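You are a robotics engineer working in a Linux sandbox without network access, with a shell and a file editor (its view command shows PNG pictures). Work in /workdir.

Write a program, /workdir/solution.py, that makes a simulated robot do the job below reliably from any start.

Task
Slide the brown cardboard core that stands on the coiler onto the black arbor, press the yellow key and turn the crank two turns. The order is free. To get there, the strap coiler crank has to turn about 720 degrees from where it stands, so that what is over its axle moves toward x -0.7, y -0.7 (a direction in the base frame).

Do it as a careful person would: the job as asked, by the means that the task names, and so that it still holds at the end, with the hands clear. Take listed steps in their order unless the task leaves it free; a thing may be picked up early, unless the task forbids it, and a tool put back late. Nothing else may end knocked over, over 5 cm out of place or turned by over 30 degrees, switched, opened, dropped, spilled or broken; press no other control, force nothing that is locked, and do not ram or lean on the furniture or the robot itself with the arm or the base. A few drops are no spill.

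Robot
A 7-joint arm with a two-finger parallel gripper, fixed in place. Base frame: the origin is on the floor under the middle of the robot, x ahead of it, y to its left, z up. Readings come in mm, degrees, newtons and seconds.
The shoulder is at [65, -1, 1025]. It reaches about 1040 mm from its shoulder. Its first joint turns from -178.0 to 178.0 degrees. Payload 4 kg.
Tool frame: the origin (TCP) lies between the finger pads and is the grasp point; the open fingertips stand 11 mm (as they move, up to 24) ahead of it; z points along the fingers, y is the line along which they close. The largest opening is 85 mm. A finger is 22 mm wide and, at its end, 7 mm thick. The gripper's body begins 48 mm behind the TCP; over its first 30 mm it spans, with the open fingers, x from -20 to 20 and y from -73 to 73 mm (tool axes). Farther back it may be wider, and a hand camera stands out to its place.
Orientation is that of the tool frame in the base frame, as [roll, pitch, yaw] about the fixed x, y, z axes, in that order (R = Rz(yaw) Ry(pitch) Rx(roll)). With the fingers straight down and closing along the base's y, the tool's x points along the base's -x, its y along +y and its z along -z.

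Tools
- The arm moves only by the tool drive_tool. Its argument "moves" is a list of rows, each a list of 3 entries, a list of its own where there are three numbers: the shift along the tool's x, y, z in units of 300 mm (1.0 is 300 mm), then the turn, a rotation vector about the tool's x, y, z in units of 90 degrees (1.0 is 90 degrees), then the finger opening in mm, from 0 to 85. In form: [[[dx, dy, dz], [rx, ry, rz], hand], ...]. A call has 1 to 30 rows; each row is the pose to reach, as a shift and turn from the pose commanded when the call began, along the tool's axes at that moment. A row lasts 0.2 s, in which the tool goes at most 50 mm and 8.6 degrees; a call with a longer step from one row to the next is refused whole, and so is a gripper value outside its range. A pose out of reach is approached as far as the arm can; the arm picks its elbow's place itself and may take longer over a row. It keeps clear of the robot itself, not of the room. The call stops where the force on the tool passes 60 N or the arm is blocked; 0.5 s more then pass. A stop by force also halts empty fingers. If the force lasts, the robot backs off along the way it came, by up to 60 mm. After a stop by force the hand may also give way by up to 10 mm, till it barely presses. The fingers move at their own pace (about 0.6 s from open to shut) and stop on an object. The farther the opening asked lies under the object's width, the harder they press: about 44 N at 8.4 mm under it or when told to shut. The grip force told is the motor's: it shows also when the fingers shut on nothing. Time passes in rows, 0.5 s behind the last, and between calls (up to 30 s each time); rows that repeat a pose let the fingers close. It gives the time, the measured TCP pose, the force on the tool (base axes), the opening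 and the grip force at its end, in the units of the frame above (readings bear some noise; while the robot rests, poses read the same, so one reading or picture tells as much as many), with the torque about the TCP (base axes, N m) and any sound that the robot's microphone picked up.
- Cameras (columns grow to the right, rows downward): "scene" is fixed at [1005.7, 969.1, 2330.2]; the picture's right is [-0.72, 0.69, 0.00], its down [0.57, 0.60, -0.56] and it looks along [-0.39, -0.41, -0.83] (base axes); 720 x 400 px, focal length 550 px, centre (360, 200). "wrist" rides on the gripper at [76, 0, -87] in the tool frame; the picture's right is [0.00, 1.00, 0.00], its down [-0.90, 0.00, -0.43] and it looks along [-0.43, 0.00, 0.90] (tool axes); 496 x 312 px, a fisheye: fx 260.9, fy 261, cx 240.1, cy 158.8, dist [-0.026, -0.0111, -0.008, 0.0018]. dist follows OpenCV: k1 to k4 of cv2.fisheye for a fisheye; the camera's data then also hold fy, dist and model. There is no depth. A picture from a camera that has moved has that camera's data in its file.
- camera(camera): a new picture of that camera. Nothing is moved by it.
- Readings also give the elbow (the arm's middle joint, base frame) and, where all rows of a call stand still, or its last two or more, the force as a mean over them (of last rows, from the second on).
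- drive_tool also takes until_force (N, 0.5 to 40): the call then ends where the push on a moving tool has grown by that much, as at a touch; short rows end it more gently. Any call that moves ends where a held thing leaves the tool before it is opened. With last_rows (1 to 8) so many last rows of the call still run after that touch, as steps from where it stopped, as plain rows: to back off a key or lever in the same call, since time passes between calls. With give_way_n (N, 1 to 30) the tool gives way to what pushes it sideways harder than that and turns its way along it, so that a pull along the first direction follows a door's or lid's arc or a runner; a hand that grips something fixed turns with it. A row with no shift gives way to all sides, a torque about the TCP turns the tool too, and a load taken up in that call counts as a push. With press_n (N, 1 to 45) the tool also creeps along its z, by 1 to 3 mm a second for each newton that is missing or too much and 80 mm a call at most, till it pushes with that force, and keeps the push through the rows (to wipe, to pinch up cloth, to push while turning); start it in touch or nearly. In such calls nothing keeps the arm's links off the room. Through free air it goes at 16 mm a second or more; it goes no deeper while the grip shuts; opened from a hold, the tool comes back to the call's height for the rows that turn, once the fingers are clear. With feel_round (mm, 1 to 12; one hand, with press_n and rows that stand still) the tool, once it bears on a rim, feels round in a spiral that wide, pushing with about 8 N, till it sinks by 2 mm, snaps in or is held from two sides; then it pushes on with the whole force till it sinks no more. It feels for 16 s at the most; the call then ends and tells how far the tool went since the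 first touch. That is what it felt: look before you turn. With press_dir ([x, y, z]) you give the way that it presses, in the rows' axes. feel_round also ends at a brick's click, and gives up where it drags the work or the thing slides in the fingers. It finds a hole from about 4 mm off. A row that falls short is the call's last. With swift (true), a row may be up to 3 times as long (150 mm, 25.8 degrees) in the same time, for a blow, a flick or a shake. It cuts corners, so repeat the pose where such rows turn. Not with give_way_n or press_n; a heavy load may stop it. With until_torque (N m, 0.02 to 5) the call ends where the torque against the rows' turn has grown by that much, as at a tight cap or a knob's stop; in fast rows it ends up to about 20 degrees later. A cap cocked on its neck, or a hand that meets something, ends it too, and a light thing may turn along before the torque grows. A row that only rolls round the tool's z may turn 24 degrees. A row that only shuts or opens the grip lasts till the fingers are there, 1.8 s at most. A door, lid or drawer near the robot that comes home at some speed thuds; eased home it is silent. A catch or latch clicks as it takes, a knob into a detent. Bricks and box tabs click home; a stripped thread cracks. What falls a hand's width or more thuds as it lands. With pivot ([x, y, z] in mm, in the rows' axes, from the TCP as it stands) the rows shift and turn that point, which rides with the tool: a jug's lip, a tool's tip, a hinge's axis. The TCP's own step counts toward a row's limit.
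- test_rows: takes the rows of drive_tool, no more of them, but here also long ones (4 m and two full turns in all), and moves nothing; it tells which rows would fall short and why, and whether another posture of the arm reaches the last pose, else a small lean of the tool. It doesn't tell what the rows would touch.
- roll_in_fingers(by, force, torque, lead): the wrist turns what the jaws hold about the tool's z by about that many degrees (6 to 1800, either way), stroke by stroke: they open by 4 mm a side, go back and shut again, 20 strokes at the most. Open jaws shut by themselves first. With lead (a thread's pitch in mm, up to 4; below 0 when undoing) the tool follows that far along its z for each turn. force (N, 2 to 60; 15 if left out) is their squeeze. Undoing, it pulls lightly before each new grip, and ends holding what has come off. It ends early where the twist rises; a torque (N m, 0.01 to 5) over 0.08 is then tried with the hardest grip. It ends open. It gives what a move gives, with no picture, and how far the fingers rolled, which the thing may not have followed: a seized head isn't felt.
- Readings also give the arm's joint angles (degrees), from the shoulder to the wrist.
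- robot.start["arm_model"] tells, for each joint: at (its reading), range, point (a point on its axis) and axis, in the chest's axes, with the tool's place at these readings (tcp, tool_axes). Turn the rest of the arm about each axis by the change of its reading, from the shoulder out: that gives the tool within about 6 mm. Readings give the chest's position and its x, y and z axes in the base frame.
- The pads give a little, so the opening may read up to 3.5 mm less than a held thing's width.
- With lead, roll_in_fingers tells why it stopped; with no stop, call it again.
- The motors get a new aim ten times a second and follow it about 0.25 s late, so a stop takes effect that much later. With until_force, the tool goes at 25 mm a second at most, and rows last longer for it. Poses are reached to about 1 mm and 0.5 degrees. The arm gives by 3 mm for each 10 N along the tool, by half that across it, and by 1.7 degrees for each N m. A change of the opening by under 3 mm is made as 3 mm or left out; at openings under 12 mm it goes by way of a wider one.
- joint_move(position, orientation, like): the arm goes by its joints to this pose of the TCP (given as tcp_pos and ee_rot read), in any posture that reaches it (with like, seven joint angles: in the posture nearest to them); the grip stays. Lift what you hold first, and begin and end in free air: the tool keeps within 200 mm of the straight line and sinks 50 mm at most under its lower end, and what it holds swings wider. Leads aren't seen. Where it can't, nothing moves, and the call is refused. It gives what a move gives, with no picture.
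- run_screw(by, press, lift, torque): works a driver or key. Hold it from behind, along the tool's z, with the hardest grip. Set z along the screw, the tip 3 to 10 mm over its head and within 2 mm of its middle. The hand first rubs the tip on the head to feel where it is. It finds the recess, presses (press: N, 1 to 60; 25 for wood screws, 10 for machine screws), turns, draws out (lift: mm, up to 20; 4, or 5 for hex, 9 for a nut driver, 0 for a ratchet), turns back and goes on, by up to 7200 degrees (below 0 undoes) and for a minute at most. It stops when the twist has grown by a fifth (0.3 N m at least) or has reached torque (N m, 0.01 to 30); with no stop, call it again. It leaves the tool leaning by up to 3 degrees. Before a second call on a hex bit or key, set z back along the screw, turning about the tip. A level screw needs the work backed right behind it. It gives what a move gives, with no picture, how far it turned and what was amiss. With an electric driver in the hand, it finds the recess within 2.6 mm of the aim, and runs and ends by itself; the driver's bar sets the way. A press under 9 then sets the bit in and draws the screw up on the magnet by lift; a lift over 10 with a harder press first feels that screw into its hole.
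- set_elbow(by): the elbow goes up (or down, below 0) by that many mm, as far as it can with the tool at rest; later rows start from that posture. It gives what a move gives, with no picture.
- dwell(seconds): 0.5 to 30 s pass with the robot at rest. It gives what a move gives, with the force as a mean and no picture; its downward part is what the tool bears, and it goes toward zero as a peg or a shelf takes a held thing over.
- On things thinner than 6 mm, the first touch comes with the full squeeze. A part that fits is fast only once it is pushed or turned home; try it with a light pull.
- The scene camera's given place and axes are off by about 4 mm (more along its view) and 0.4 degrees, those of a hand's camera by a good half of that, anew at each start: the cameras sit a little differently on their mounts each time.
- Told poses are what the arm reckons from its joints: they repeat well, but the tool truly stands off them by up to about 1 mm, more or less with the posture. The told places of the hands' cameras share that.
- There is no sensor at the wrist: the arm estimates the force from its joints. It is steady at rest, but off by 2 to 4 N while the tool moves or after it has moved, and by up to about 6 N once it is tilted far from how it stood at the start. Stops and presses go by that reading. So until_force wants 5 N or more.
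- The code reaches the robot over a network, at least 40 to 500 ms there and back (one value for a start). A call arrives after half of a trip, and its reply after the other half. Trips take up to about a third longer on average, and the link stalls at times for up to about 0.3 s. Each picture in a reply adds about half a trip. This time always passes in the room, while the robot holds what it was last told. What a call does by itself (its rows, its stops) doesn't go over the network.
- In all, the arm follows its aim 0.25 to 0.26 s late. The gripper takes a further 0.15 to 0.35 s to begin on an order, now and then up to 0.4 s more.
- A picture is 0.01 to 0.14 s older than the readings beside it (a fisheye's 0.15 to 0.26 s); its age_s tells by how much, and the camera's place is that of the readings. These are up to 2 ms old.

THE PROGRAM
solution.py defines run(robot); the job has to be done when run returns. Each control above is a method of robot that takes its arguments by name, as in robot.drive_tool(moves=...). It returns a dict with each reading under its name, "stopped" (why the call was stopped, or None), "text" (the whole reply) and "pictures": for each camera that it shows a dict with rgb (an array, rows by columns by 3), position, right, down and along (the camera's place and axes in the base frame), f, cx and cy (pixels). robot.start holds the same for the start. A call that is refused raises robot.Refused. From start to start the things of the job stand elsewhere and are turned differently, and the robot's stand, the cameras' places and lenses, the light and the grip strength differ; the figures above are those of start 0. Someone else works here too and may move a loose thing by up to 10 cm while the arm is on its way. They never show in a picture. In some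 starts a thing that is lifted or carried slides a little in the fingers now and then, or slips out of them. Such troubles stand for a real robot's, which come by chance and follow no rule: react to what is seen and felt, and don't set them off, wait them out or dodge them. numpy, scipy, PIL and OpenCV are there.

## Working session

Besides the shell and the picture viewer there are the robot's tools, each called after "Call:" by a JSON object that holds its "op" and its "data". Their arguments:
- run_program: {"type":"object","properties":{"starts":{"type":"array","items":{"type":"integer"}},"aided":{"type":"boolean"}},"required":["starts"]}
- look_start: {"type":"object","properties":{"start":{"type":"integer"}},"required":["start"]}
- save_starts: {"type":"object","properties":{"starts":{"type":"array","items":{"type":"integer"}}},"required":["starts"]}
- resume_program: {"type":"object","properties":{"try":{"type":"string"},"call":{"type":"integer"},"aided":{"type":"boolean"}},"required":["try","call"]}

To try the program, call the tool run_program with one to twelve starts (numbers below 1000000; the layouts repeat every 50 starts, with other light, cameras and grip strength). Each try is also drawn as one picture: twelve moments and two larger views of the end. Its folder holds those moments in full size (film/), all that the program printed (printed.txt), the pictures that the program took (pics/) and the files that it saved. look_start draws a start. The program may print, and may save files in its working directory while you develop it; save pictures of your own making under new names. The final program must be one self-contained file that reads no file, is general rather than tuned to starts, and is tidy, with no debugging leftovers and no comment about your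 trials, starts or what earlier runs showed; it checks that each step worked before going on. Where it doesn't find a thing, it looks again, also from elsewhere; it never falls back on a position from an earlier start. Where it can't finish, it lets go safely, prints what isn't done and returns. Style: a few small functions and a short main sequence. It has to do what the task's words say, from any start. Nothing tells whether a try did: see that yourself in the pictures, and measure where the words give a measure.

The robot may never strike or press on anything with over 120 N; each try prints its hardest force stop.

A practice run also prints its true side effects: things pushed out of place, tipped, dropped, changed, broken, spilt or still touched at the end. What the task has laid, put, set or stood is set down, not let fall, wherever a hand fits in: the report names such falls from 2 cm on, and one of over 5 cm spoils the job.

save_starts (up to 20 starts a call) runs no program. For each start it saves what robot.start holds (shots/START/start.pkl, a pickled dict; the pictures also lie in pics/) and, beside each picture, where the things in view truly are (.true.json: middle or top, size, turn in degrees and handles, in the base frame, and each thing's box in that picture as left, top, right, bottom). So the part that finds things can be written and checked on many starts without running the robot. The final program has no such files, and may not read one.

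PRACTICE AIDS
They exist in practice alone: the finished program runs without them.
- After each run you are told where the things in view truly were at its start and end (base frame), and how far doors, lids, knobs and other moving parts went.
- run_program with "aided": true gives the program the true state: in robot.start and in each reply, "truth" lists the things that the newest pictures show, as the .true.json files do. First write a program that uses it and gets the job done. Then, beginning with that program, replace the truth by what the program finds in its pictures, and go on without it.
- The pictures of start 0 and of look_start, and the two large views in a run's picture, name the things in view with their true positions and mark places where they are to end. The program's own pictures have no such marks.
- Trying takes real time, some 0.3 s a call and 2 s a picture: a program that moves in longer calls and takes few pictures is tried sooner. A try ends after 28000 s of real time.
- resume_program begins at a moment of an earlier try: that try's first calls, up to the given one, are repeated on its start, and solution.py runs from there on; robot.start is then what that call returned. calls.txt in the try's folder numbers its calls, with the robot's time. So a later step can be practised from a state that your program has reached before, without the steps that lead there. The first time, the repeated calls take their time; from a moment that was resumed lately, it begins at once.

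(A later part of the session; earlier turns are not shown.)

Call:
{"op": "run_program", "data": {"starts": [37,38,39,40,41,42,43,44,45,46,48,49]}}

```text
start 37: the program ran to its end; ended at 233 s after 120 calls; force stops 0; side effects: none; picture: runs/021_start37/film.png
truly, at the start (base frame, mm): card core middle [524.0, 470.0, 935.0], turned -177.0 degrees; coiler arbor end top [354.0, 622.0, 857.0], turned -135.0 degrees; strap coiler zero key middle [469.0, 398.0, 825.0], slid to -0.0 (shut 0.0, open 5.0); strap coiler crank middle [717.0, 259.0, 792.0], turned to 0.0 degrees (shut 0.0, open 360.0); strap coiler arbor middle [397.0, 579.0, 840.0], turned to 0.0 degrees (shut 0.0, open 360.0)
truly, at the end (base frame, mm): card core middle [353.0, 623.0, 837.0], turned 45.0 degrees; coiler arbor end top [354.0, 622.0, 857.0], turned -135.0 degrees; strap coiler zero key middle [469.0, 398.0, 825.0], slid to -0.0 (shut 0.0, open 5.0); strap coiler crank middle [717.0, 259.0, 792.0], turned to 720.2 degrees (shut 0.0, open 360.0)
truly, parts that move: strap coiler zero key slides from 0 (shut) to 5 (open) mm: -0 at the start, -0 to 5 on the way, -0 at the end; strap coiler crank turns from 0 (shut) to 360 (open) degrees: 0 at the start, 0 to 720.2 on the way, 720.2 at the end; strap coiler arbor turns from 0 (shut) to 360 (open) degrees: 0 at the start, 0 to 0 on the way, -0 at the end; strap coiler roll turntable turns from 0 (shut) to 360 (open) degrees: -0 at the start, -0 to 581.1 on the way, 581.1 at the end

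start 38: the program ran to its end; ended at 267 s after 120 calls; force stops 0; side effects: none; picture: runs/021_start38/film.png
truly, at the start (base frame, mm): card core middle [557.0, 355.0, 935.0], turned 62.0 degrees; coiler arbor end top [283.0, 693.0, 857.0], turned -135.0 degrees; strap coiler zero key middle [398.0, 469.0, 825.0], slid to -0.0 (shut 0.0, open 5.0); strap coiler crank middle [646.0, 330.0, 792.0], turned to 0.0 degrees (shut 0.0, open 360.0)
truly, at the end (base frame, mm): card core middle [282.0, 693.0, 837.0], turned 45.0 degrees; coiler arbor end top [283.0, 693.0, 857.0], turned -135.0 degrees; strap coiler zero key middle [398.0, 469.0, 825.0], slid to -0.0 (shut 0.0, open 5.0); strap coiler crank middle [647.0, 331.0, 792.0], turned to 721.4 degrees (shut 0.0, open 360.0)
truly, parts that move: strap coiler zero key slides from 0 (shut) to 5 (open) mm: -0 at the start, -0 to 5 on the way, -0 at the end; strap coiler crank turns from 0 (shut) to 360 (open) degrees: 0 at the start, 0 to 721.4 on the way, 721.4 at the end; strap coiler arbor turns from 0 (shut) to 360 (open) degrees: 0 at the start, 0 to 0 on the way, -0 at the end; strap coiler roll turntable turns from 0 (shut) to 360 (open) degrees: -0 at the start, -0 to 585.3 on the way, 585.3 at the end

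start 39: the program ran to its end; ended at 229 s after 120 calls; force stops 0; side effects: none; picture: runs/021_start39/film.png
truly, at the start (base frame, mm): card core middle [532.0, 355.0, 935.0], turned -47.0 degrees; coiler arbor end top [318.0, 587.0, 857.0], turned -135.0 degrees; strap coiler zero key middle [434.0, 363.0, 825.0], slid to -0.0 (shut 0.0, open 5.0); strap coiler crank middle [681.0, 224.0, 792.0], turned to 0.0 degrees (shut 0.0, open 360.0)
truly, at the end (base frame, mm): card core middle [318.0, 588.0, 837.0], turned -135.0 degrees; coiler arbor end top [318.0, 587.0, 857.0], turned -135.0 degrees; strap coiler zero key middle [434.0, 363.0, 825.0], slid to -0.0 (shut 0.0, open 5.0); strap coiler crank middle [680.0, 222.0, 792.0], turned to 718.0 degrees (shut 0.0, open 360.0)
truly, parts that move: strap coiler zero key slides from 0 (shut) to 5 (open) mm: -0 at the start, -0 to 5 on the way, -0 at the end; strap coiler crank turns from 0 (shut) to 360 (open) degrees: 0 at the start, -0.1 to 718 on the way, 718 at the end; strap coiler arbor turns from 0 (shut) to 360 (open) degrees: 0 at the start, 0 to 0 on the way, -0 at the end; strap coiler roll turntable turns from 0 (shut) to 360 (open) degrees: -0 at the start, -0 to 583.7 on the way, 583.7 at the end

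start 40: the program ran to its end; ended at 238 s after 117 calls; force stops 0; side effects: none; picture: runs/021_start40/film.png
truly, at the start (base frame, mm): card core middle [453.0, 544.0, 935.0], turned 104.0 degrees; coiler arbor end top [318.0, 658.0, 857.0], turned -135.0 degrees; strap coiler zero key middle [434.0, 433.0, 825.0], slid to -0.0 (shut 0.0, open 5.0); strap coiler crank middle [681.0, 294.0, 792.0], turned to 0.0 degrees (shut 0.0, open 360.0)
truly, at the end (base frame, mm): card core middle [318.0, 659.0, 837.0], turned 45.0 degrees; coiler arbor end top [318.0, 658.0, 857.0], turned -135.0 degrees; strap coiler zero key middle [434.0, 433.0, 825.0], slid to -0.0 (shut 0.0, open 5.0); strap coiler crank middle [681.0, 294.0, 792.0], turned to 720.1 degrees (shut 0.0, open 360.0)
truly, parts that move: strap coiler zero key slides from 0 (shut) to 5 (open) mm: -0 at the start, -0 to 5 on the way, -0 at the end; strap coiler crank turns from 0 (shut) to 360 (open) degrees: 0 at the start, 0 to 720.1 on the way, 720.1 at the end; strap coiler arbor turns from 0 (shut) to 360 (open) degrees: 0 at the start, 0 to 0 on the way, -0 at the end; strap coiler roll turntable turns from 0 (shut) to 360 (open) degrees: -0 at the start, -0 to 577.5 on the way, 577.5 at the end

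start 41: the program ran to its end; ended at 241 s after 120 calls; force stops 0; side effects: none; picture: runs/021_start41/film.png
truly, at the start (base frame, mm): card core middle [521.0, 474.0, 935.0], turned 154.0 degrees; coiler arbor end top [318.0, 658.0, 857.0], turned -135.0 degrees; strap coiler zero key middle [434.0, 433.0, 825.0], slid to -0.0 (shut 0.0, open 5.0); strap coiler crank middle [681.0, 294.0, 792.0], turned to 0.0 degrees (shut 0.0, open 360.0)
truly, at the end (base frame, mm): card core middle [319.0, 656.0, 837.0], turned 45.0 degrees; coiler arbor end top [318.0, 658.0, 857.0], turned -135.0 degrees; strap coiler zero key middle [434.0, 433.0, 825.0], slid to -0.0 (shut 0.0, open 5.0); strap coiler crank middle [682.0, 295.0, 792.0], turned to 720.6 degrees (shut 0.0, open 360.0)
truly, parts that move: strap coiler zero key slides from 0 (shut) to 5 (open) mm: -0 at the start, -0 to 5 on the way, -0 at the end; strap coiler crank turns from 0 (shut) to 360 (open) degrees: 0 at the start, 0 to 720.6 on the way, 720.6 at the end; strap coiler arbor turns from 0 (shut) to 360 (open) degrees: 0 at the start, 0 to 0 on the way, -0 at the end; strap coiler roll turntable turns from 0 (shut) to 360 (open) degrees: -0 at the start, -0 to 579 on the way, 579 at the end

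start 42: the program ran to its end; ended at 227 s after 116 calls; force stops 0; side effects: none; picture: runs/021_start42/film.png
truly, at the start (base frame, mm): card core middle [437.0, 519.0, 935.0], turned 125.0 degrees; coiler arbor end top [318.0, 658.0, 857.0], turned -135.0 degrees; strap coiler zero key middle [433.0, 433.0, 825.0], slid to -0.0 (shut 0.0, open 5.0); strap coiler crank middle [681.0, 294.0, 792.0], turned to 0.0 degrees (shut 0.0, open 360.0)
truly, at the end (base frame, mm): card core middle [318.0, 658.0, 837.0], turned 45.0 degrees; coiler arbor end top [318.0, 658.0, 857.0], turned -135.0 degrees; strap coiler zero key middle [433.0, 433.0, 825.0], slid to -0.0 (shut 0.0, open 5.0); strap coiler crank middle [681.0, 294.0, 792.0], turned to 719.5 degrees (shut 0.0, open 360.0)
truly, parts that move: strap coiler zero key slides from 0 (shut) to 5 (open) mm: -0 at the start, -0 to 5 on the way, -0 at the end; strap coiler crank turns from 0 (shut) to 360 (open) degrees: 0 at the start, 0 to 719.5 on the way, 719.5 at the end; strap coiler arbor turns from 0 (shut) to 360 (open) degrees: 0 at the start, 0 to 0 on the way, -0 at the end; strap coiler roll turntable turns from 0 (shut) to 360 (open) degrees: -0 at the start, -0 to 582.8 on the way, 582.8 at the end

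start 43: the program ran to its end; ended at 211 s after 116 calls; force stops 0; side effects: none; picture: runs/021_start43/film.png
truly, at the start (base frame, mm): card core middle [593.0, 329.0, 935.0], turned -61.0 degrees; coiler arbor end top [318.0, 658.0, 857.0], turned -135.0 degrees; strap coiler zero key middle [434.0, 433.0, 825.0], slid to -0.0 (shut 0.0, open 5.0); strap coiler crank middle [681.0, 294.0, 792.0], turned to 0.0 degrees (shut 0.0, open 360.0)
truly, at the end (base frame, mm): card core middle [318.0, 658.0, 837.0], turned -135.0 degrees; coiler arbor end top [318.0, 658.0, 857.0], turned -135.0 degrees; strap coiler zero key middle [434.0, 433.0, 825.0], slid to -0.0 (shut 0.0, open 5.0); strap coiler crank middle [681.0, 294.0, 792.0], turned to 719.0 degrees (shut 0.0, open 360.0)
truly, parts that move: strap coiler zero key slides from 0 (shut) to 5 (open) mm: -0 at the start, -0 to 5 on the way, -0 at the end; strap coiler crank turns from 0 (shut) to 360 (open) degrees: 0 at the start, 0 to 719 on the way, 719 at the end; strap coiler arbor turns from 0 (shut) to 360 (open) degrees: 0 at the start, 0 to 0 on the way, -0 at the end; strap coiler roll turntable turns from 0 (shut) to 360 (open) degrees: -0 at the start, -0 to 579.5 on the way, 579.5 at the end

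start 44: the program ran to its end; ended at 269 s after 120 calls; force stops 0; side effects: none; picture: runs/021_start44/film.png
truly, at the start (base frame, mm): card core middle [621.0, 390.0, 935.0], turned 26.0 degrees; coiler arbor end top [354.0, 693.0, 857.0], turned -135.0 degrees; strap coiler zero key middle [469.0, 469.0, 825.0], slid to -0.0 (shut 0.0, open 5.0); strap coiler crank middle [717.0, 330.0, 792.0], turned to 0.0 degrees (shut 0.0, open 360.0)
truly, at the end (base frame, mm): card core middle [353.0, 693.0, 837.0], turned 45.0 degrees; coiler arbor end top [354.0, 693.0, 857.0], turned -135.0 degrees; strap coiler zero key middle [469.0, 469.0, 825.0], slid to -0.0 (shut 0.0, open 5.0); strap coiler crank middle [717.0, 330.0, 792.0], turned to 720.6 degrees (shut 0.0, open 360.0)
truly, parts that move: strap coiler zero key slides from 0 (shut) to 5 (open) mm: -0 at the start, -0 to 5 on the way, -0 at the end; strap coiler crank turns from 0 (shut) to 360 (open) degrees: 0 at the start, 0 to 720.6 on the way, 720.6 at the end; strap coiler arbor turns from 0 (shut) to 360 (open) degrees: 0 at the start, 0 to 0 on the way, -0 at the end; strap coiler roll turntable turns from 0 (shut) to 360 (open) degrees: -0 at the start, -0 to 582.5 on the way, 582.5 at the end

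start 45: the program ran to its end; ended at 276 s after 130 calls; force stops 0; side effects: none; picture: runs/021_start45/film.png
truly, at the start (base frame, mm): card core middle [504.0, 534.0, 935.0], turned 15.0 degrees; coiler arbor end top [283.0, 693.0, 857.0], turned -135.0 degrees; strap coiler zero key middle [398.0, 469.0, 825.0], slid to -0.0 (shut 0.0, open 5.0); strap coiler crank middle [646.0, 330.0, 792.0], turned to 0.0 degrees (shut 0.0, open 360.0)
truly, at the end (base frame, mm): card core middle [281.0, 693.0, 837.0], turned -135.0 degrees; coiler arbor end top [283.0, 693.0, 857.0], turned -135.0 degrees; strap coiler zero key middle [398.0, 469.0, 825.0], slid to -0.0 (shut 0.0, open 5.0); strap coiler crank middle [647.0, 331.0, 792.0], turned to 721.9 degrees (shut 0.0, open 360.0)
truly, parts that move: strap coiler zero key slides from 0 (shut) to 5 (open) mm: -0 at the start, -0 to 5 on the way, -0 at the end; strap coiler crank turns from 0 (shut) to 360 (open) degrees: 0 at the start, 0 to 721.9 on the way, 721.9 at the end; strap coiler arbor turns from 0 (shut) to 360 (open) degrees: 0 at the start, 0 to 0 on the way, -0 at the end; strap coiler roll turntable turns from 0 (shut) to 360 (open) degrees: -0 at the start, -0 to 583.5 on the way, 583.5 at the end

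start 46: the program ran to its end; ended at 246 s after 120 calls; force stops 0; side effects: none; picture: runs/021_start46/film.png
truly, at the start (base frame, mm): card core middle [466.0, 496.0, 935.0], turned -167.0 degrees; coiler arbor end top [283.0, 622.0, 857.0], turned -135.0 degrees; strap coiler zero key middle [398.0, 398.0, 825.0], slid to -0.0 (shut 0.0, open 5.0); strap coiler crank middle [646.0, 259.0, 792.0], turned to 0.0 degrees (shut 0.0, open 360.0)
truly, at the end (base frame, mm): card core middle [283.0, 624.0, 837.0], turned -135.0 degrees; coiler arbor end top [283.0, 622.0, 857.0], turned -135.0 degrees; strap coiler zero key middle [398.0, 398.0, 825.0], slid to -0.0 (shut 0.0, open 5.0); strap coiler crank middle [645.0, 258.0, 792.0], turned to 718.6 degrees (shut 0.0, open 360.0)
truly, parts that move: strap coiler zero key slides from 0 (shut) to 5 (open) mm: -0 at the start, -0 to 5 on the way, -0 at the end; strap coiler crank turns from 0 (shut) to 360 (open) degrees: 0 at the start, -0.1 to 718.6 on the way, 718.6 at the end; strap coiler arbor turns from 0 (shut) to 360 (open) degrees: 0 at the start, 0 to 0 on the way, 0 at the end; strap coiler roll turntable turns from 0 (shut) to 360 (open) degrees: -0 at the start, -0 to 582.4 on the way, 582.4 at the end

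start 48: the program ran to its end; ended at 261 s after 120 calls; force stops 0; side effects: none; picture: runs/021_start48/film.png
truly, at the start (base frame, mm): card core middle [583.0, 409.0, 935.0], turned 165.0 degrees; coiler arbor end top [318.0, 658.0, 857.0], turned -135.0 degrees; strap coiler zero key middle [434.0, 433.0, 825.0], slid to -0.0 (shut 0.0, open 5.0); strap coiler crank middle [681.0, 294.0, 792.0], turned to 0.0 degrees (shut 0.0, open 360.0)
truly, at the end (base frame, mm): card core middle [318.0, 659.0, 837.0], turned 45.0 degrees; coiler arbor end top [318.0, 658.0, 857.0], turned -135.0 degrees; strap coiler zero key middle [434.0, 433.0, 825.0], slid to -0.0 (shut 0.0, open 5.0); strap coiler crank middle [681.0, 294.0, 792.0], turned to 719.0 degrees (shut 0.0, open 360.0)
truly, parts that move: strap coiler zero key slides from 0 (shut) to 5 (open) mm: -0 at the start, -0 to 5 on the way, -0 at the end; strap coiler crank turns from 0 (shut) to 360 (open) degrees: 0 at the start, -0.1 to 719 on the way, 719 at the end; strap coiler arbor turns from 0 (shut) to 360 (open) degrees: 0 at the start, 0 to 0 on the way, -0 at the end; strap coiler roll turntable turns from 0 (shut) to 360 (open) degrees: -0 at the start, -0 to 581.4 on the way, 581.4 at the end

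start 49: the program ran to its end; ended at 244 s after 120 calls; force stops 0; side effects: none; picture: runs/021_start49/film.png
truly, at the start (base frame, mm): card core middle [520.0, 511.0, 935.0], turned -142.0 degrees; coiler arbor end top [354.0, 622.0, 857.0], turned -135.0 degrees; strap coiler zero key middle [469.0, 398.0, 825.0], slid to -0.0 (shut 0.0, open 5.0); strap coiler crank middle [717.0, 259.0, 792.0], turned to 0.0 degrees (shut 0.0, open 360.0)
truly, at the end (base frame, mm): card core middle [353.0, 622.0, 837.0], turned -135.0 degrees; coiler arbor end top [354.0, 622.0, 857.0], turned -135.0 degrees; strap coiler zero key middle [469.0, 398.0, 825.0], slid to -0.0 (shut 0.0, open 5.0); strap coiler crank middle [716.0, 258.0, 792.0], turned to 718.8 degrees (shut 0.0, open 360.0)
truly, parts that move: strap coiler zero key slides from 0 (shut) to 5 (open) mm: -0 at the start, -0 to 5 on the way, -0 at the end; strap coiler crank turns from 0 (shut) to 360 (open) degrees: 0 at the start, 0 to 718.8 on the way, 718.8 at the end; strap coiler arbor turns from 0 (shut) to 360 (open) degrees: 0 at the start, 0 to 0 on the way, -0 at the end; strap coiler roll turntable turns from 0 (shut) to 360 (open) degrees: -0 at the start, -0 to 577.3 on the way, 577.3 at the end
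```

View /workdir/runs/021_start45/film.png

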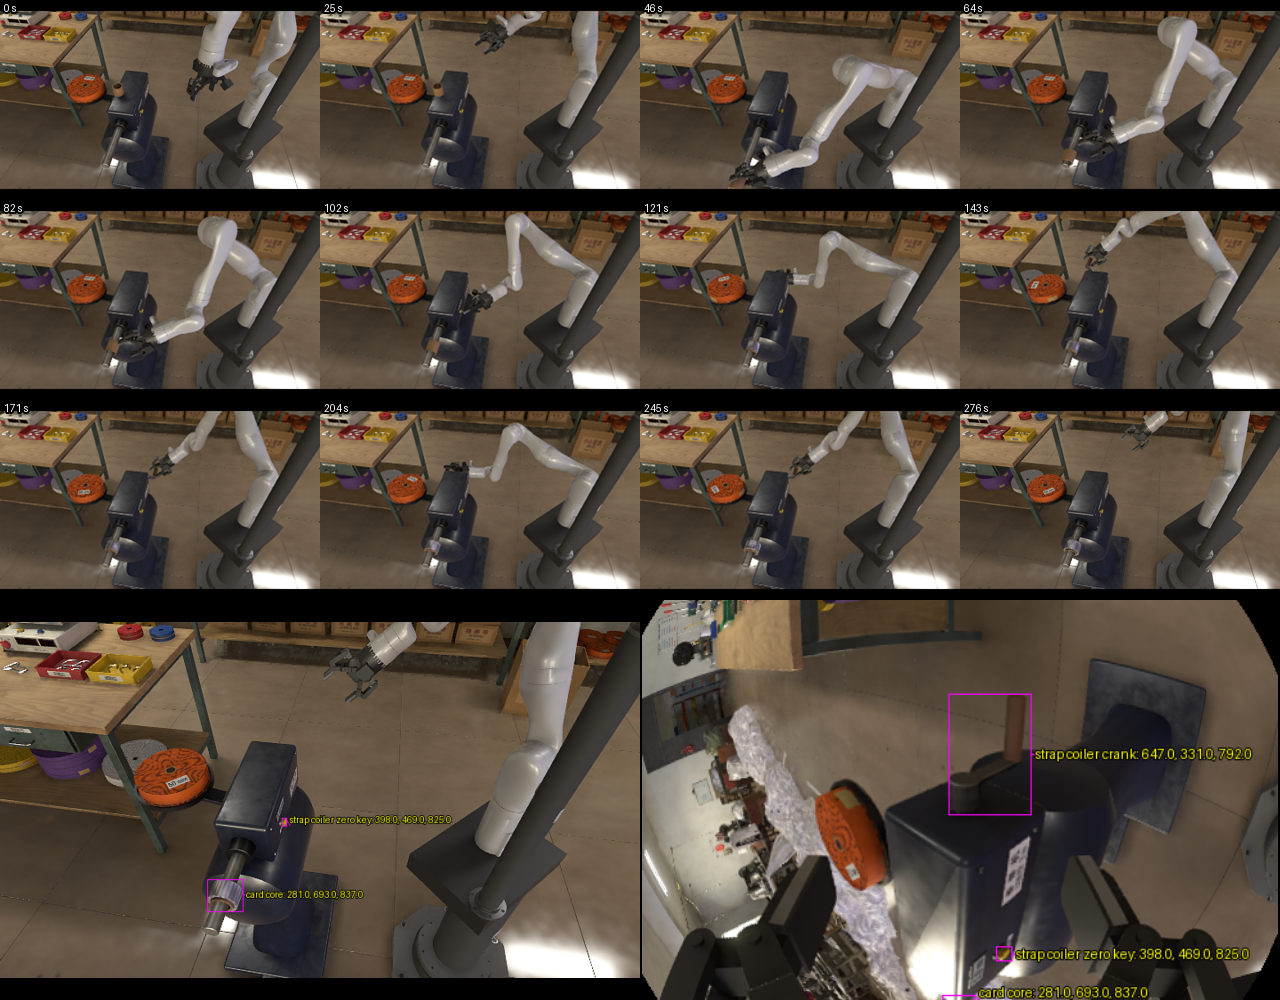

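```bash
cd /workdir && cat runs/021_start*/printed.txt; ls runs/021_start45 runs/021_start45/pics; head -60 runs/021_start45/calls.txt | awk '{printf "%s:%s %s; ", $1,$2,$4}'
```

```text
runs/021_start45:
calls.txt
film
film.png
pics
printed.txt
solution.py

runs/021_start45/pics:
000_scene.json
000_scene.png
000_wrist.json
000_wrist.png
005_wrist.json
005_wrist.png
010_wrist.json
010_wrist.png
014_wrist.json
014_wrist.png
017_wrist.json
017_wrist.png
028_wrist.json
028_wrist.png
032_wrist.json
032_wrist.png
041_wrist.json
041_wrist.png
054_wrist.json
054_wrist.png
063_wrist.json
063_wrist.png
071_wrist.json
071_wrist.png
161_wrist.json
161_wrist.png
1:7.0 joint_move; 2:8.2 drive_tool; 3:9.2 drive_tool; 4:9.5 camera; 5:19.9 joint_move; 6:21.1 drive_tool; 7:22.1 drive_tool; 8:22.4 camera; 9:24.3 drive_tool; 10:25.4 drive_tool; 11:25.7 camera; 12:28.3 drive_tool; 13:29.3 drive_tool; 14:29.6 camera; 15:34.2 drive_tool; 16:36.3 drive_tool; 17:37.7 drive_tool; 18:40.1 drive_tool; 19:44.1 drive_tool; 20:45.7 drive_tool; 21:46.7 drive_tool; 22:47.0 camera; 23:49.8 drive_tool; 24:50.8 drive_tool; 25:51.1 camera; 26:53.4 drive_tool; 27:58.5 drive_tool; 28:59.9 drive_tool; 29:61.7 drive_tool; 30:63.0 drive_tool; 31:64.0 drive_tool; 32:64.3 camera; 33:65.9 drive_tool; 34:70.5 drive_tool; 35:72.7 drive_tool; 36:73.9 drive_tool; 37:76.8 drive_tool; 38:78.4 drive_tool; 39:80.2 drive_tool; 40:81.5 drive_tool; 41:82.5 drive_tool; 42:82.8 camera; 43:85.2 drive_tool; 44:90.3 joint_move; 45:91.5 drive_tool; 46:93.7 drive_tool; 47:95.8 drive_tool; 48:96.8 drive_tool; 49:97.1 camera; 50:101.6 drive_tool; 51:102.8 drive_tool; 52:105.0 drive_tool; 53:107.3 drive_tool; 54:108.3 drive_tool; 55:108.6 camera; 56:110.8 drive_tool; 57:114.6 drive_tool; 58:116.7 drive_tool; 59:119.1 drive_tool; 60:121.3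 drive_tool; 
```

```bash
cd /workdir && ls runs/021_start45/film && python3 - <<'E'
from PIL import Image
import glob
f=sorted(glob.glob('runs/021_start45/film/*'))
ims=[Image.open(x).convert('RGB') for x in f]
print([i.size for i in ims])
W=Image.new('RGB',(1440,1000))
sel=[i for i in ims if i.size[0]>=600][3:11]
for k,i in enumerate(sel):
    w,h=i.size
    c=i.crop((int(w*.27),int(h*.62),int(w*.47),int(h*.92))).resize((360,300),Image.LANCZOS)
    W.paste(c,((k%4)*360,(k//4)*300))
for k,n in enumerate(['032','041','054']):
    W.paste(Image.open(f'runs/021_start45/pics/{n}_wrist.png').resize((480,302)),(k*480,620))
W.save('dev/z45.png')
E
```

```text
00_0s.png
01_25s.png
02_46s.png
03_64s.png
04_82s.png
05_102s.png
06_121s.png
07_143s.png
08_171s.png
09_204s.png
10_245s.png
11_276s.png
[(640, 400), (640, 400), (640, 400), (640, 400), (640, 400), (640, 400), (640, 400), (640, 400), (640, 400), (640, 400), (640, 400), (640, 400)]
```

View /workdir/dev/z45.png

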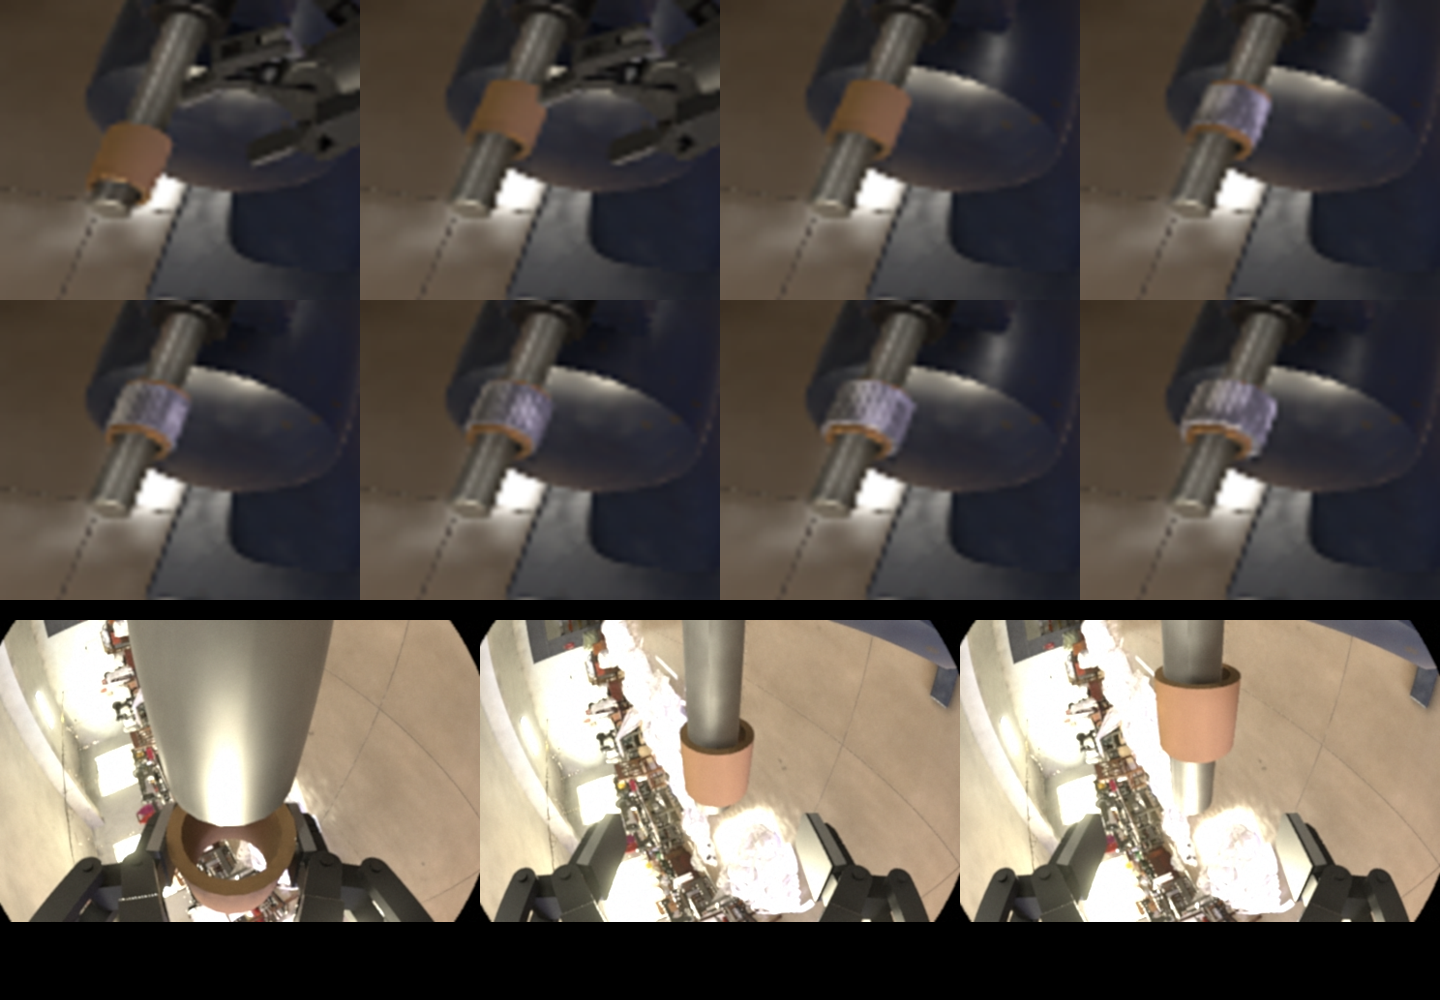

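Call:
{"op": "run_program", "data": {"starts": [1100,2201,3302,4403,5504,6605,7706,8807,9908,10009,11110,12211]}}

```text
start 1100: the program ran to its end; ended at 219 s after 120 calls; force stops 0; side effects: none; picture: runs/022_start1100/film.png
truly, at the start (base frame, mm): card core middle [532.0, 365.0, 935.0], turned 12.0 degrees; coiler arbor end top [318.0, 587.0, 857.0], turned -135.0 degrees; strap coiler zero key middle [433.0, 363.0, 825.0], slid to -0.0 (shut 0.0, open 5.0); strap coiler crank middle [681.0, 224.0, 792.0], turned to 0.0 degrees (shut 0.0, open 360.0); strap coiler arbor middle [362.0, 543.0, 840.0], turned to 0.0 degrees (shut 0.0, open 360.0)
truly, at the end (base frame, mm): card core middle [318.0, 587.0, 837.0], turned 45.0 degrees; coiler arbor end top [318.0, 587.0, 857.0], turned -135.0 degrees; strap coiler zero key middle [433.0, 363.0, 825.0], slid to -0.0 (shut 0.0, open 5.0); strap coiler crank middle [681.0, 224.0, 792.0], turned to 719.7 degrees (shut 0.0, open 360.0)
truly, parts that move: strap coiler zero key slides from 0 (shut) to 5 (open) mm: -0 at the start, -0 to 5 on the way, -0 at the end; strap coiler crank turns from 0 (shut) to 360 (open) degrees: 0 at the start, -0.1 to 719.7 on the way, 719.7 at the end; strap coiler arbor turns from 0 (shut) to 360 (open) degrees: 0 at the start, 0 to 0 on the way, -0 at the end; strap coiler roll turntable turns from 0 (shut) to 360 (open) degrees: -0 at the start, -0 to 586.8 on the way, 586.8 at the end

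start 2201: the program ran to its end; ended at 236 s after 120 calls; force stops 0; side effects: none; picture: runs/022_start2201/film.png
truly, at the start (base frame, mm): card core middle [490.0, 416.0, 935.0], turned -166.0 degrees; coiler arbor end top [318.0, 587.0, 857.0], turned -135.0 degrees; strap coiler zero key middle [434.0, 363.0, 825.0], slid to -0.0 (shut 0.0, open 5.0); strap coiler crank middle [681.0, 224.0, 792.0], turned to 0.0 degrees (shut 0.0, open 360.0); strap coiler arbor middle [362.0, 543.0, 840.0], turned to 0.0 degrees (shut 0.0, open 360.0)
truly, at the end (base frame, mm): card core middle [318.0, 587.0, 837.0], turned -135.0 degrees; coiler arbor end top [318.0, 587.0, 857.0], turned -135.0 degrees; strap coiler zero key middle [434.0, 363.0, 825.0], slid to -0.0 (shut 0.0, open 5.0); strap coiler crank middle [680.0, 222.0, 792.0], turned to 718.0 degrees (shut 0.0, open 360.0)
truly, parts that move: strap coiler zero key slides from 0 (shut) to 5 (open) mm: -0 at the start, -0 to 5 on the way, -0 at the end; strap coiler crank turns from 0 (shut) to 360 (open) degrees: 0 at the start, -0.1 to 718 on the way, 718 at the end; strap coiler arbor turns from 0 (shut) to 360 (open) degrees: 0 at the start, 0 to 0 on the way, -0 at the end; strap coiler roll turntable turns from 0 (shut) to 360 (open) degrees: -0 at the start, -0 to 579.5 on the way, 579.5 at the end

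start 3302: the program ran to its end; ended at 247 s after 120 calls; force stops 0; side effects: none; picture: runs/022_start3302/film.png
truly, at the start (base frame, mm): card core middle [419.0, 475.0, 935.0], turned -178.0 degrees; coiler arbor end top [283.0, 622.0, 857.0], turned -135.0 degrees; strap coiler zero key middle [398.0, 398.0, 825.0], slid to -0.0 (shut 0.0, open 5.0); strap coiler crank middle [646.0, 259.0, 792.0], turned to 0.0 degrees (shut 0.0, open 360.0); strap coiler arbor middle [327.0, 579.0, 840.0], turned to 0.0 degrees (shut 0.0, open 360.0)
truly, at the end (base frame, mm): card core middle [283.0, 622.0, 837.0], turned -135.0 degrees; coiler arbor end top [283.0, 622.0, 857.0], turned -135.0 degrees; strap coiler zero key middle [398.0, 398.0, 825.0], slid to -0.0 (shut 0.0, open 5.0); strap coiler crank middle [646.0, 259.0, 792.0], turned to 720.0 degrees (shut 0.0, open 360.0)
truly, parts that move: strap coiler zero key slides from 0 (shut) to 5 (open) mm: -0 at the start, -0 to 5 on the way, -0 at the end; strap coiler crank turns from 0 (shut) to 360 (open) degrees: 0 at the start, 0 to 720 on the way, 720 at the end; strap coiler arbor turns from 0 (shut) to 360 (open) degrees: 0 at the start, 0 to 0 on the way, -0 at the end; strap coiler roll turntable turns from 0 (shut) to 360 (open) degrees: -0 at the start, -0 to 583.1 on the way, 583.1 at the end

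start 4403: the program ran to its end; ended at 212 s after 117 calls; force stops 0; side effects: none; picture: runs/022_start4403/film.png
truly, at the start (base frame, mm): card core middle [424.0, 532.0, 935.0], turned -37.0 degrees; coiler arbor end top [318.0, 658.0, 857.0], turned -135.0 degrees; strap coiler zero key middle [434.0, 433.0, 825.0], slid to -0.0 (shut 0.0, open 5.0); strap coiler crank middle [681.0, 294.0, 792.0], turned to 0.0 degrees (shut 0.0, open 360.0)
truly, at the end (base frame, mm): card core middle [317.0, 659.0, 837.0], turned -135.0 degrees; coiler arbor end top [318.0, 658.0, 857.0], turned -135.0 degrees; strap coiler zero key middle [434.0, 433.0, 825.0], slid to -0.0 (shut 0.0, open 5.0); strap coiler crank middle [681.0, 294.0, 792.0], turned to 720.1 degrees (shut 0.0, open 360.0)
truly, parts that move: strap coiler zero key slides from 0 (shut) to 5 (open) mm: -0 at the start, -0 to 5 on the way, -0 at the end; strap coiler crank turns from 0 (shut) to 360 (open) degrees: 0 at the start, -0.1 to 720.1 on the way, 720.1 at the end; strap coiler arbor turns from 0 (shut) to 360 (open) degrees: 0 at the start, 0 to 0 on the way, -0 at the end; strap coiler roll turntable turns from 0 (shut) to 360 (open) degrees: -0 at the start, -0 to 583.8 on the way, 583.8 at the end

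start 5504: the program ran to its end; ended at 218 s after 116 calls; force stops 0; side effects: none; picture: runs/022_start5504/film.png
truly, at the start (base frame, mm): card core middle [573.0, 368.0, 935.0], turned 4.0 degrees; coiler arbor end top [248.0, 658.0, 857.0], turned -135.0 degrees; strap coiler zero key middle [363.0, 433.0, 825.0], slid to -0.0 (shut 0.0, open 5.0); strap coiler crank middle [611.0, 294.0, 792.0], turned to 0.0 degrees (shut 0.0, open 360.0)
truly, at the end (base frame, mm): card core middle [248.0, 658.0, 837.0], turned -135.0 degrees; coiler arbor end top [248.0, 658.0, 857.0], turned -135.0 degrees; strap coiler zero key middle [363.0, 433.0, 825.0], slid to -0.0 (shut 0.0, open 5.0); strap coiler crank middle [611.0, 294.0, 792.0], turned to 720.1 degrees (shut 0.0, open 360.0)
truly, parts that move: strap coiler zero key slides from 0 (shut) to 5 (open) mm: -0 at the start, -0 to 4.9 on the way, -0 at the end; strap coiler crank turns from 0 (shut) to 360 (open) degrees: 0 at the start, 0 to 720.1 on the way, 720.1 at the end; strap coiler arbor turns from 0 (shut) to 360 (open) degrees: 0 at the start, 0 to 0 on the way, -0 at the end; strap coiler roll turntable turns from 0 (shut) to 360 (open) degrees: -0 at the start, -0 to 578.7 on the way, 578.7 at the end

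start 6605: the program ran to its end; ended at 265 s after 120 calls; force stops 0; side effects: none; picture: runs/022_start6605/film.png
truly, at the start (base frame, mm): card core middle [418.0, 590.0, 935.0], turned -172.0 degrees; coiler arbor end top [318.0, 728.0, 857.0], turned -135.0 degrees; strap coiler zero key middle [434.0, 504.0, 825.0], slid to -0.0 (shut 0.0, open 5.0); strap coiler crank middle [681.0, 365.0, 792.0], turned to 0.0 degrees (shut 0.0, open 360.0)
truly, at the end (base frame, mm): card core middle [318.0, 729.0, 837.0], turned -135.0 degrees; coiler arbor end top [318.0, 728.0, 857.0], turned -135.0 degrees; strap coiler zero key middle [434.0, 504.0, 825.0], slid to -0.0 (shut 0.0, open 5.0); strap coiler crank middle [682.0, 366.0, 792.0], turned to 721.2 degrees (shut 0.0, open 360.0)
truly, parts that move: strap coiler zero key slides from 0 (shut) to 5 (open) mm: -0 at the start, -0 to 5 on the way, -0 at the end; strap coiler crank turns from 0 (shut) to 360 (open) degrees: 0 at the start, 0 to 721.2 on the way, 721.2 at the end; strap coiler arbor turns from 0 (shut) to 360 (open) degrees: 0 at the start, 0 to 0 on the way, -0 at the end; strap coiler roll turntable turns from 0 (shut) to 360 (open) degrees: -0 at the start, -0 to 586 on the way, 586 at the end

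start 7706: the program ran to its end; ended at 260 s after 120 calls; force stops 0; side effects: none; picture: runs/022_start7706/film.png
truly, at the start (base frame, mm): card core middle [491.0, 501.0, 935.0], turned -136.0 degrees; coiler arbor end top [354.0, 622.0, 857.0], turned -135.0 degrees; strap coiler zero key middle [469.0, 398.0, 825.0], slid to -0.0 (shut 0.0, open 5.0); strap coiler crank middle [717.0, 259.0, 792.0], turned to 0.0 degrees (shut 0.0, open 360.0); strap coiler arbor middle [397.0, 579.0, 840.0], turned to 0.0 degrees (shut 0.0, open 360.0)
truly, at the end (base frame, mm): card core middle [353.0, 623.0, 837.0], turned -135.0 degrees; coiler arbor end top [354.0, 622.0, 857.0], turned -135.0 degrees; strap coiler zero key middle [469.0, 398.0, 825.0], slid to -0.0 (shut 0.0, open 5.0); strap coiler crank middle [717.0, 259.0, 792.0], turned to 720.5 degrees (shut 0.0, open 360.0)
truly, parts that move: strap coiler zero key slides from 0 (shut) to 5 (open) mm: -0 at the start, -0 to 5 on the way, -0 at the end; strap coiler crank turns from 0 (shut) to 360 (open) degrees: 0 at the start, 0 to 720.5 on the way, 720.5 at the end; strap coiler arbor turns from 0 (shut) to 360 (open) degrees: 0 at the start, 0 to 0 on the way, -0 at the end; strap coiler roll turntable turns from 0 (shut) to 360 (open) degrees: -0 at the start, -0 to 580.8 on the way, 580.8 at the end

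start 8807: the program ran to its end; ended at 268 s after 120 calls; force stops 0; side effects: none; picture: runs/022_start8807/film.png
truly, at the start (base frame, mm): card core middle [577.0, 349.0, 935.0], turned 5.0 degrees; coiler arbor end top [354.0, 622.0, 857.0], turned -135.0 degrees; strap coiler zero key middle [469.0, 398.0, 825.0], slid to -0.0 (shut 0.0, open 5.0); strap coiler crank middle [717.0, 259.0, 792.0], turned to 0.0 degrees (shut 0.0, open 360.0)
truly, at the end (base frame, mm): card core middle [354.0, 622.0, 837.0], turned 45.0 degrees; coiler arbor end top [354.0, 622.0, 857.0], turned -135.0 degrees; strap coiler zero key middle [469.0, 398.0, 825.0], slid to -0.0 (shut 0.0, open 5.0); strap coiler crank middle [718.0, 260.0, 792.0], turned to 721.6 degrees (shut 0.0, open 360.0)
truly, parts that move: strap coiler zero key slides from 0 (shut) to 5 (open) mm: -0 at the start, -0 to 5 on the way, -0 at the end; strap coiler crank turns from 0 (shut) to 360 (open) degrees: 0 at the start, 0 to 721.6 on the way, 721.6 at the end; strap coiler arbor turns from 0 (shut) to 360 (open) degrees: 0 at the start, 0 to 0 on the way, -0 at the end; strap coiler roll turntable turns from 0 (shut) to 360 (open) degrees: -0 at the start, -0 to 585.6 on the way, 585.6 at the end

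start 9908: the program ran to its end; ended at 226 s after 116 calls; force stops 0; side effects: none; picture: runs/022_start9908/film.png
truly, at the start (base frame, mm): card core middle [547.0, 370.0, 935.0], turned -97.0 degrees; coiler arbor end top [318.0, 658.0, 857.0], turned -135.0 degrees; strap coiler zero key middle [433.0, 433.0, 825.0], slid to -0.0 (shut 0.0, open 5.0); strap coiler crank middle [681.0, 294.0, 792.0], turned to 0.0 degrees (shut 0.0, open 360.0)
truly, at the end (base frame, mm): card core middle [318.0, 658.0, 837.0], turned -135.0 degrees; coiler arbor end top [318.0, 658.0, 857.0], turned -135.0 degrees; strap coiler zero key middle [433.0, 433.0, 825.0], slid to -0.0 (shut 0.0, open 5.0); strap coiler crank middle [681.0, 294.0, 792.0], turned to 719.2 degrees (shut 0.0, open 360.0)
truly, parts that move: strap coiler zero key slides from 0 (shut) to 5 (open) mm: -0 at the start, -0 to 5 on the way, -0 at the end; strap coiler crank turns from 0 (shut) to 360 (open) degrees: 0 at the start, 0 to 719.2 on the way, 719.2 at the end; strap coiler arbor turns from 0 (shut) to 360 (open) degrees: 0 at the start, 0 to 0 on the way, -0 at the end; strap coiler roll turntable turns from 0 (shut) to 360 (open) degrees: -0 at the start, -0 to 576 on the way, 576 at the end

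start 10009: the program ran to its end; ended at 230 s after 122 calls; force stops 0; side effects: none; picture: runs/022_start10009/film.png
truly, at the start (base frame, mm): card core middle [408.0, 511.0, 935.0], turned -35.0 degrees; coiler arbor end top [318.0, 658.0, 857.0], turned -135.0 degrees; strap coiler zero key middle [434.0, 433.0, 825.0], slid to -0.0 (shut 0.0, open 5.0); strap coiler crank middle [681.0, 294.0, 792.0], turned to 0.0 degrees (shut 0.0, open 360.0)
truly, at the end (base frame, mm): card core middle [318.0, 658.0, 837.0], turned -135.0 degrees; coiler arbor end top [318.0, 658.0, 857.0], turned -135.0 degrees; strap coiler zero key middle [434.0, 433.0, 825.0], slid to -0.0 (shut 0.0, open 5.0); strap coiler crank middle [681.0, 294.0, 792.0], turned to 719.1 degrees (shut 0.0, open 360.0)
truly, parts that move: strap coiler zero key slides from 0 (shut) to 5 (open) mm: -0 at the start, -0 to 5 on the way, -0 at the end; strap coiler crank turns from 0 (shut) to 360 (open) degrees: 0 at the start, -0.2 to 719.1 on the way, 719.1 at the end; strap coiler arbor turns from 0 (shut) to 360 (open) degrees: 0 at the start, 0 to 0 on the way, -0 at the end; strap coiler roll turntable turns from 0 (shut) to 360 (open) degrees: -0 at the start, -0 to 579.6 on the way, 579.6 at the end

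start 11110: the program ran to its end; ended at 227 s after 117 calls; force stops 0; side effects: none; picture: runs/022_start11110/film.png
truly, at the start (base frame, mm): card core middle [537.0, 511.0, 935.0], turned 157.0 degrees; coiler arbor end top [318.0, 728.0, 857.0], turned -135.0 degrees; strap coiler zero key middle [434.0, 504.0, 825.0], slid to -0.0 (shut 0.0, open 5.0); strap coiler crank middle [681.0, 365.0, 792.0], turned to 0.0 degrees (shut 0.0, open 360.0)
truly, at the end (base frame, mm): card core middle [317.0, 730.0, 837.0], turned 45.0 degrees; coiler arbor end top [318.0, 728.0, 857.0], turned -135.0 degrees; strap coiler zero key middle [434.0, 504.0, 825.0], slid to -0.0 (shut 0.0, open 5.0); strap coiler crank middle [682.0, 365.0, 792.0], turned to 720.7 degrees (shut 0.0, open 360.0)
truly, parts that move: strap coiler zero key slides from 0 (shut) to 5 (open) mm: -0 at the start, -0 to 5 on the way, -0 at the end; strap coiler crank turns from 0 (shut) to 360 (open) degrees: 0 at the start, 0 to 720.7 on the way, 720.7 at the end; strap coiler arbor turns from 0 (shut) to 360 (open) degrees: 0 at the start, 0 to 0 on the way, -0 at the end; strap coiler roll turntable turns from 0 (shut) to 360 (open) degrees: -0 at the start, -0 to 583 on the way, 583 at the end

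start 12211: the program ran to its end; ended at 228 s after 117 calls; force stops 0; side effects: none; picture: runs/022_start12211/film.png
truly, at the start (base frame, mm): card core middle [649.0, 387.0, 935.0], turned 67.0 degrees; coiler arbor end top [354.0, 622.0, 857.0], turned -135.0 degrees; strap coiler zero key middle [469.0, 398.0, 825.0], slid to -0.0 (shut 0.0, open 5.0); strap coiler crank middle [717.0, 259.0, 792.0], turned to 0.0 degrees (shut 0.0, open 360.0)
truly, at the end (base frame, mm): card core middle [352.0, 623.0, 837.0], turned 45.0 degrees; coiler arbor end top [354.0, 622.0, 857.0], turned -135.0 degrees; strap coiler zero key middle [469.0, 398.0, 825.0], slid to -0.0 (shut 0.0, open 5.0); strap coiler crank middle [717.0, 260.0, 792.0], turned to 720.9 degrees (shut 0.0, open 360.0)
truly, parts that move: strap coiler zero key slides from 0 (shut) to 5 (open) mm: -0 at the start, -0 to 5 on the way, -0 at the end; strap coiler crank turns from 0 (shut) to 360 (open) degrees: 0 at the start, 0 to 720.9 on the way, 720.9 at the end; strap coiler arbor turns from 0 (shut) to 360 (open) degrees: 0 at the start, 0 to 0 on the way, -0 at the end; strap coiler roll turntable turns from 0 (shut) to 360 (open) degrees: -0 at the start, -0 to 586 on the way, 586 at the end
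```

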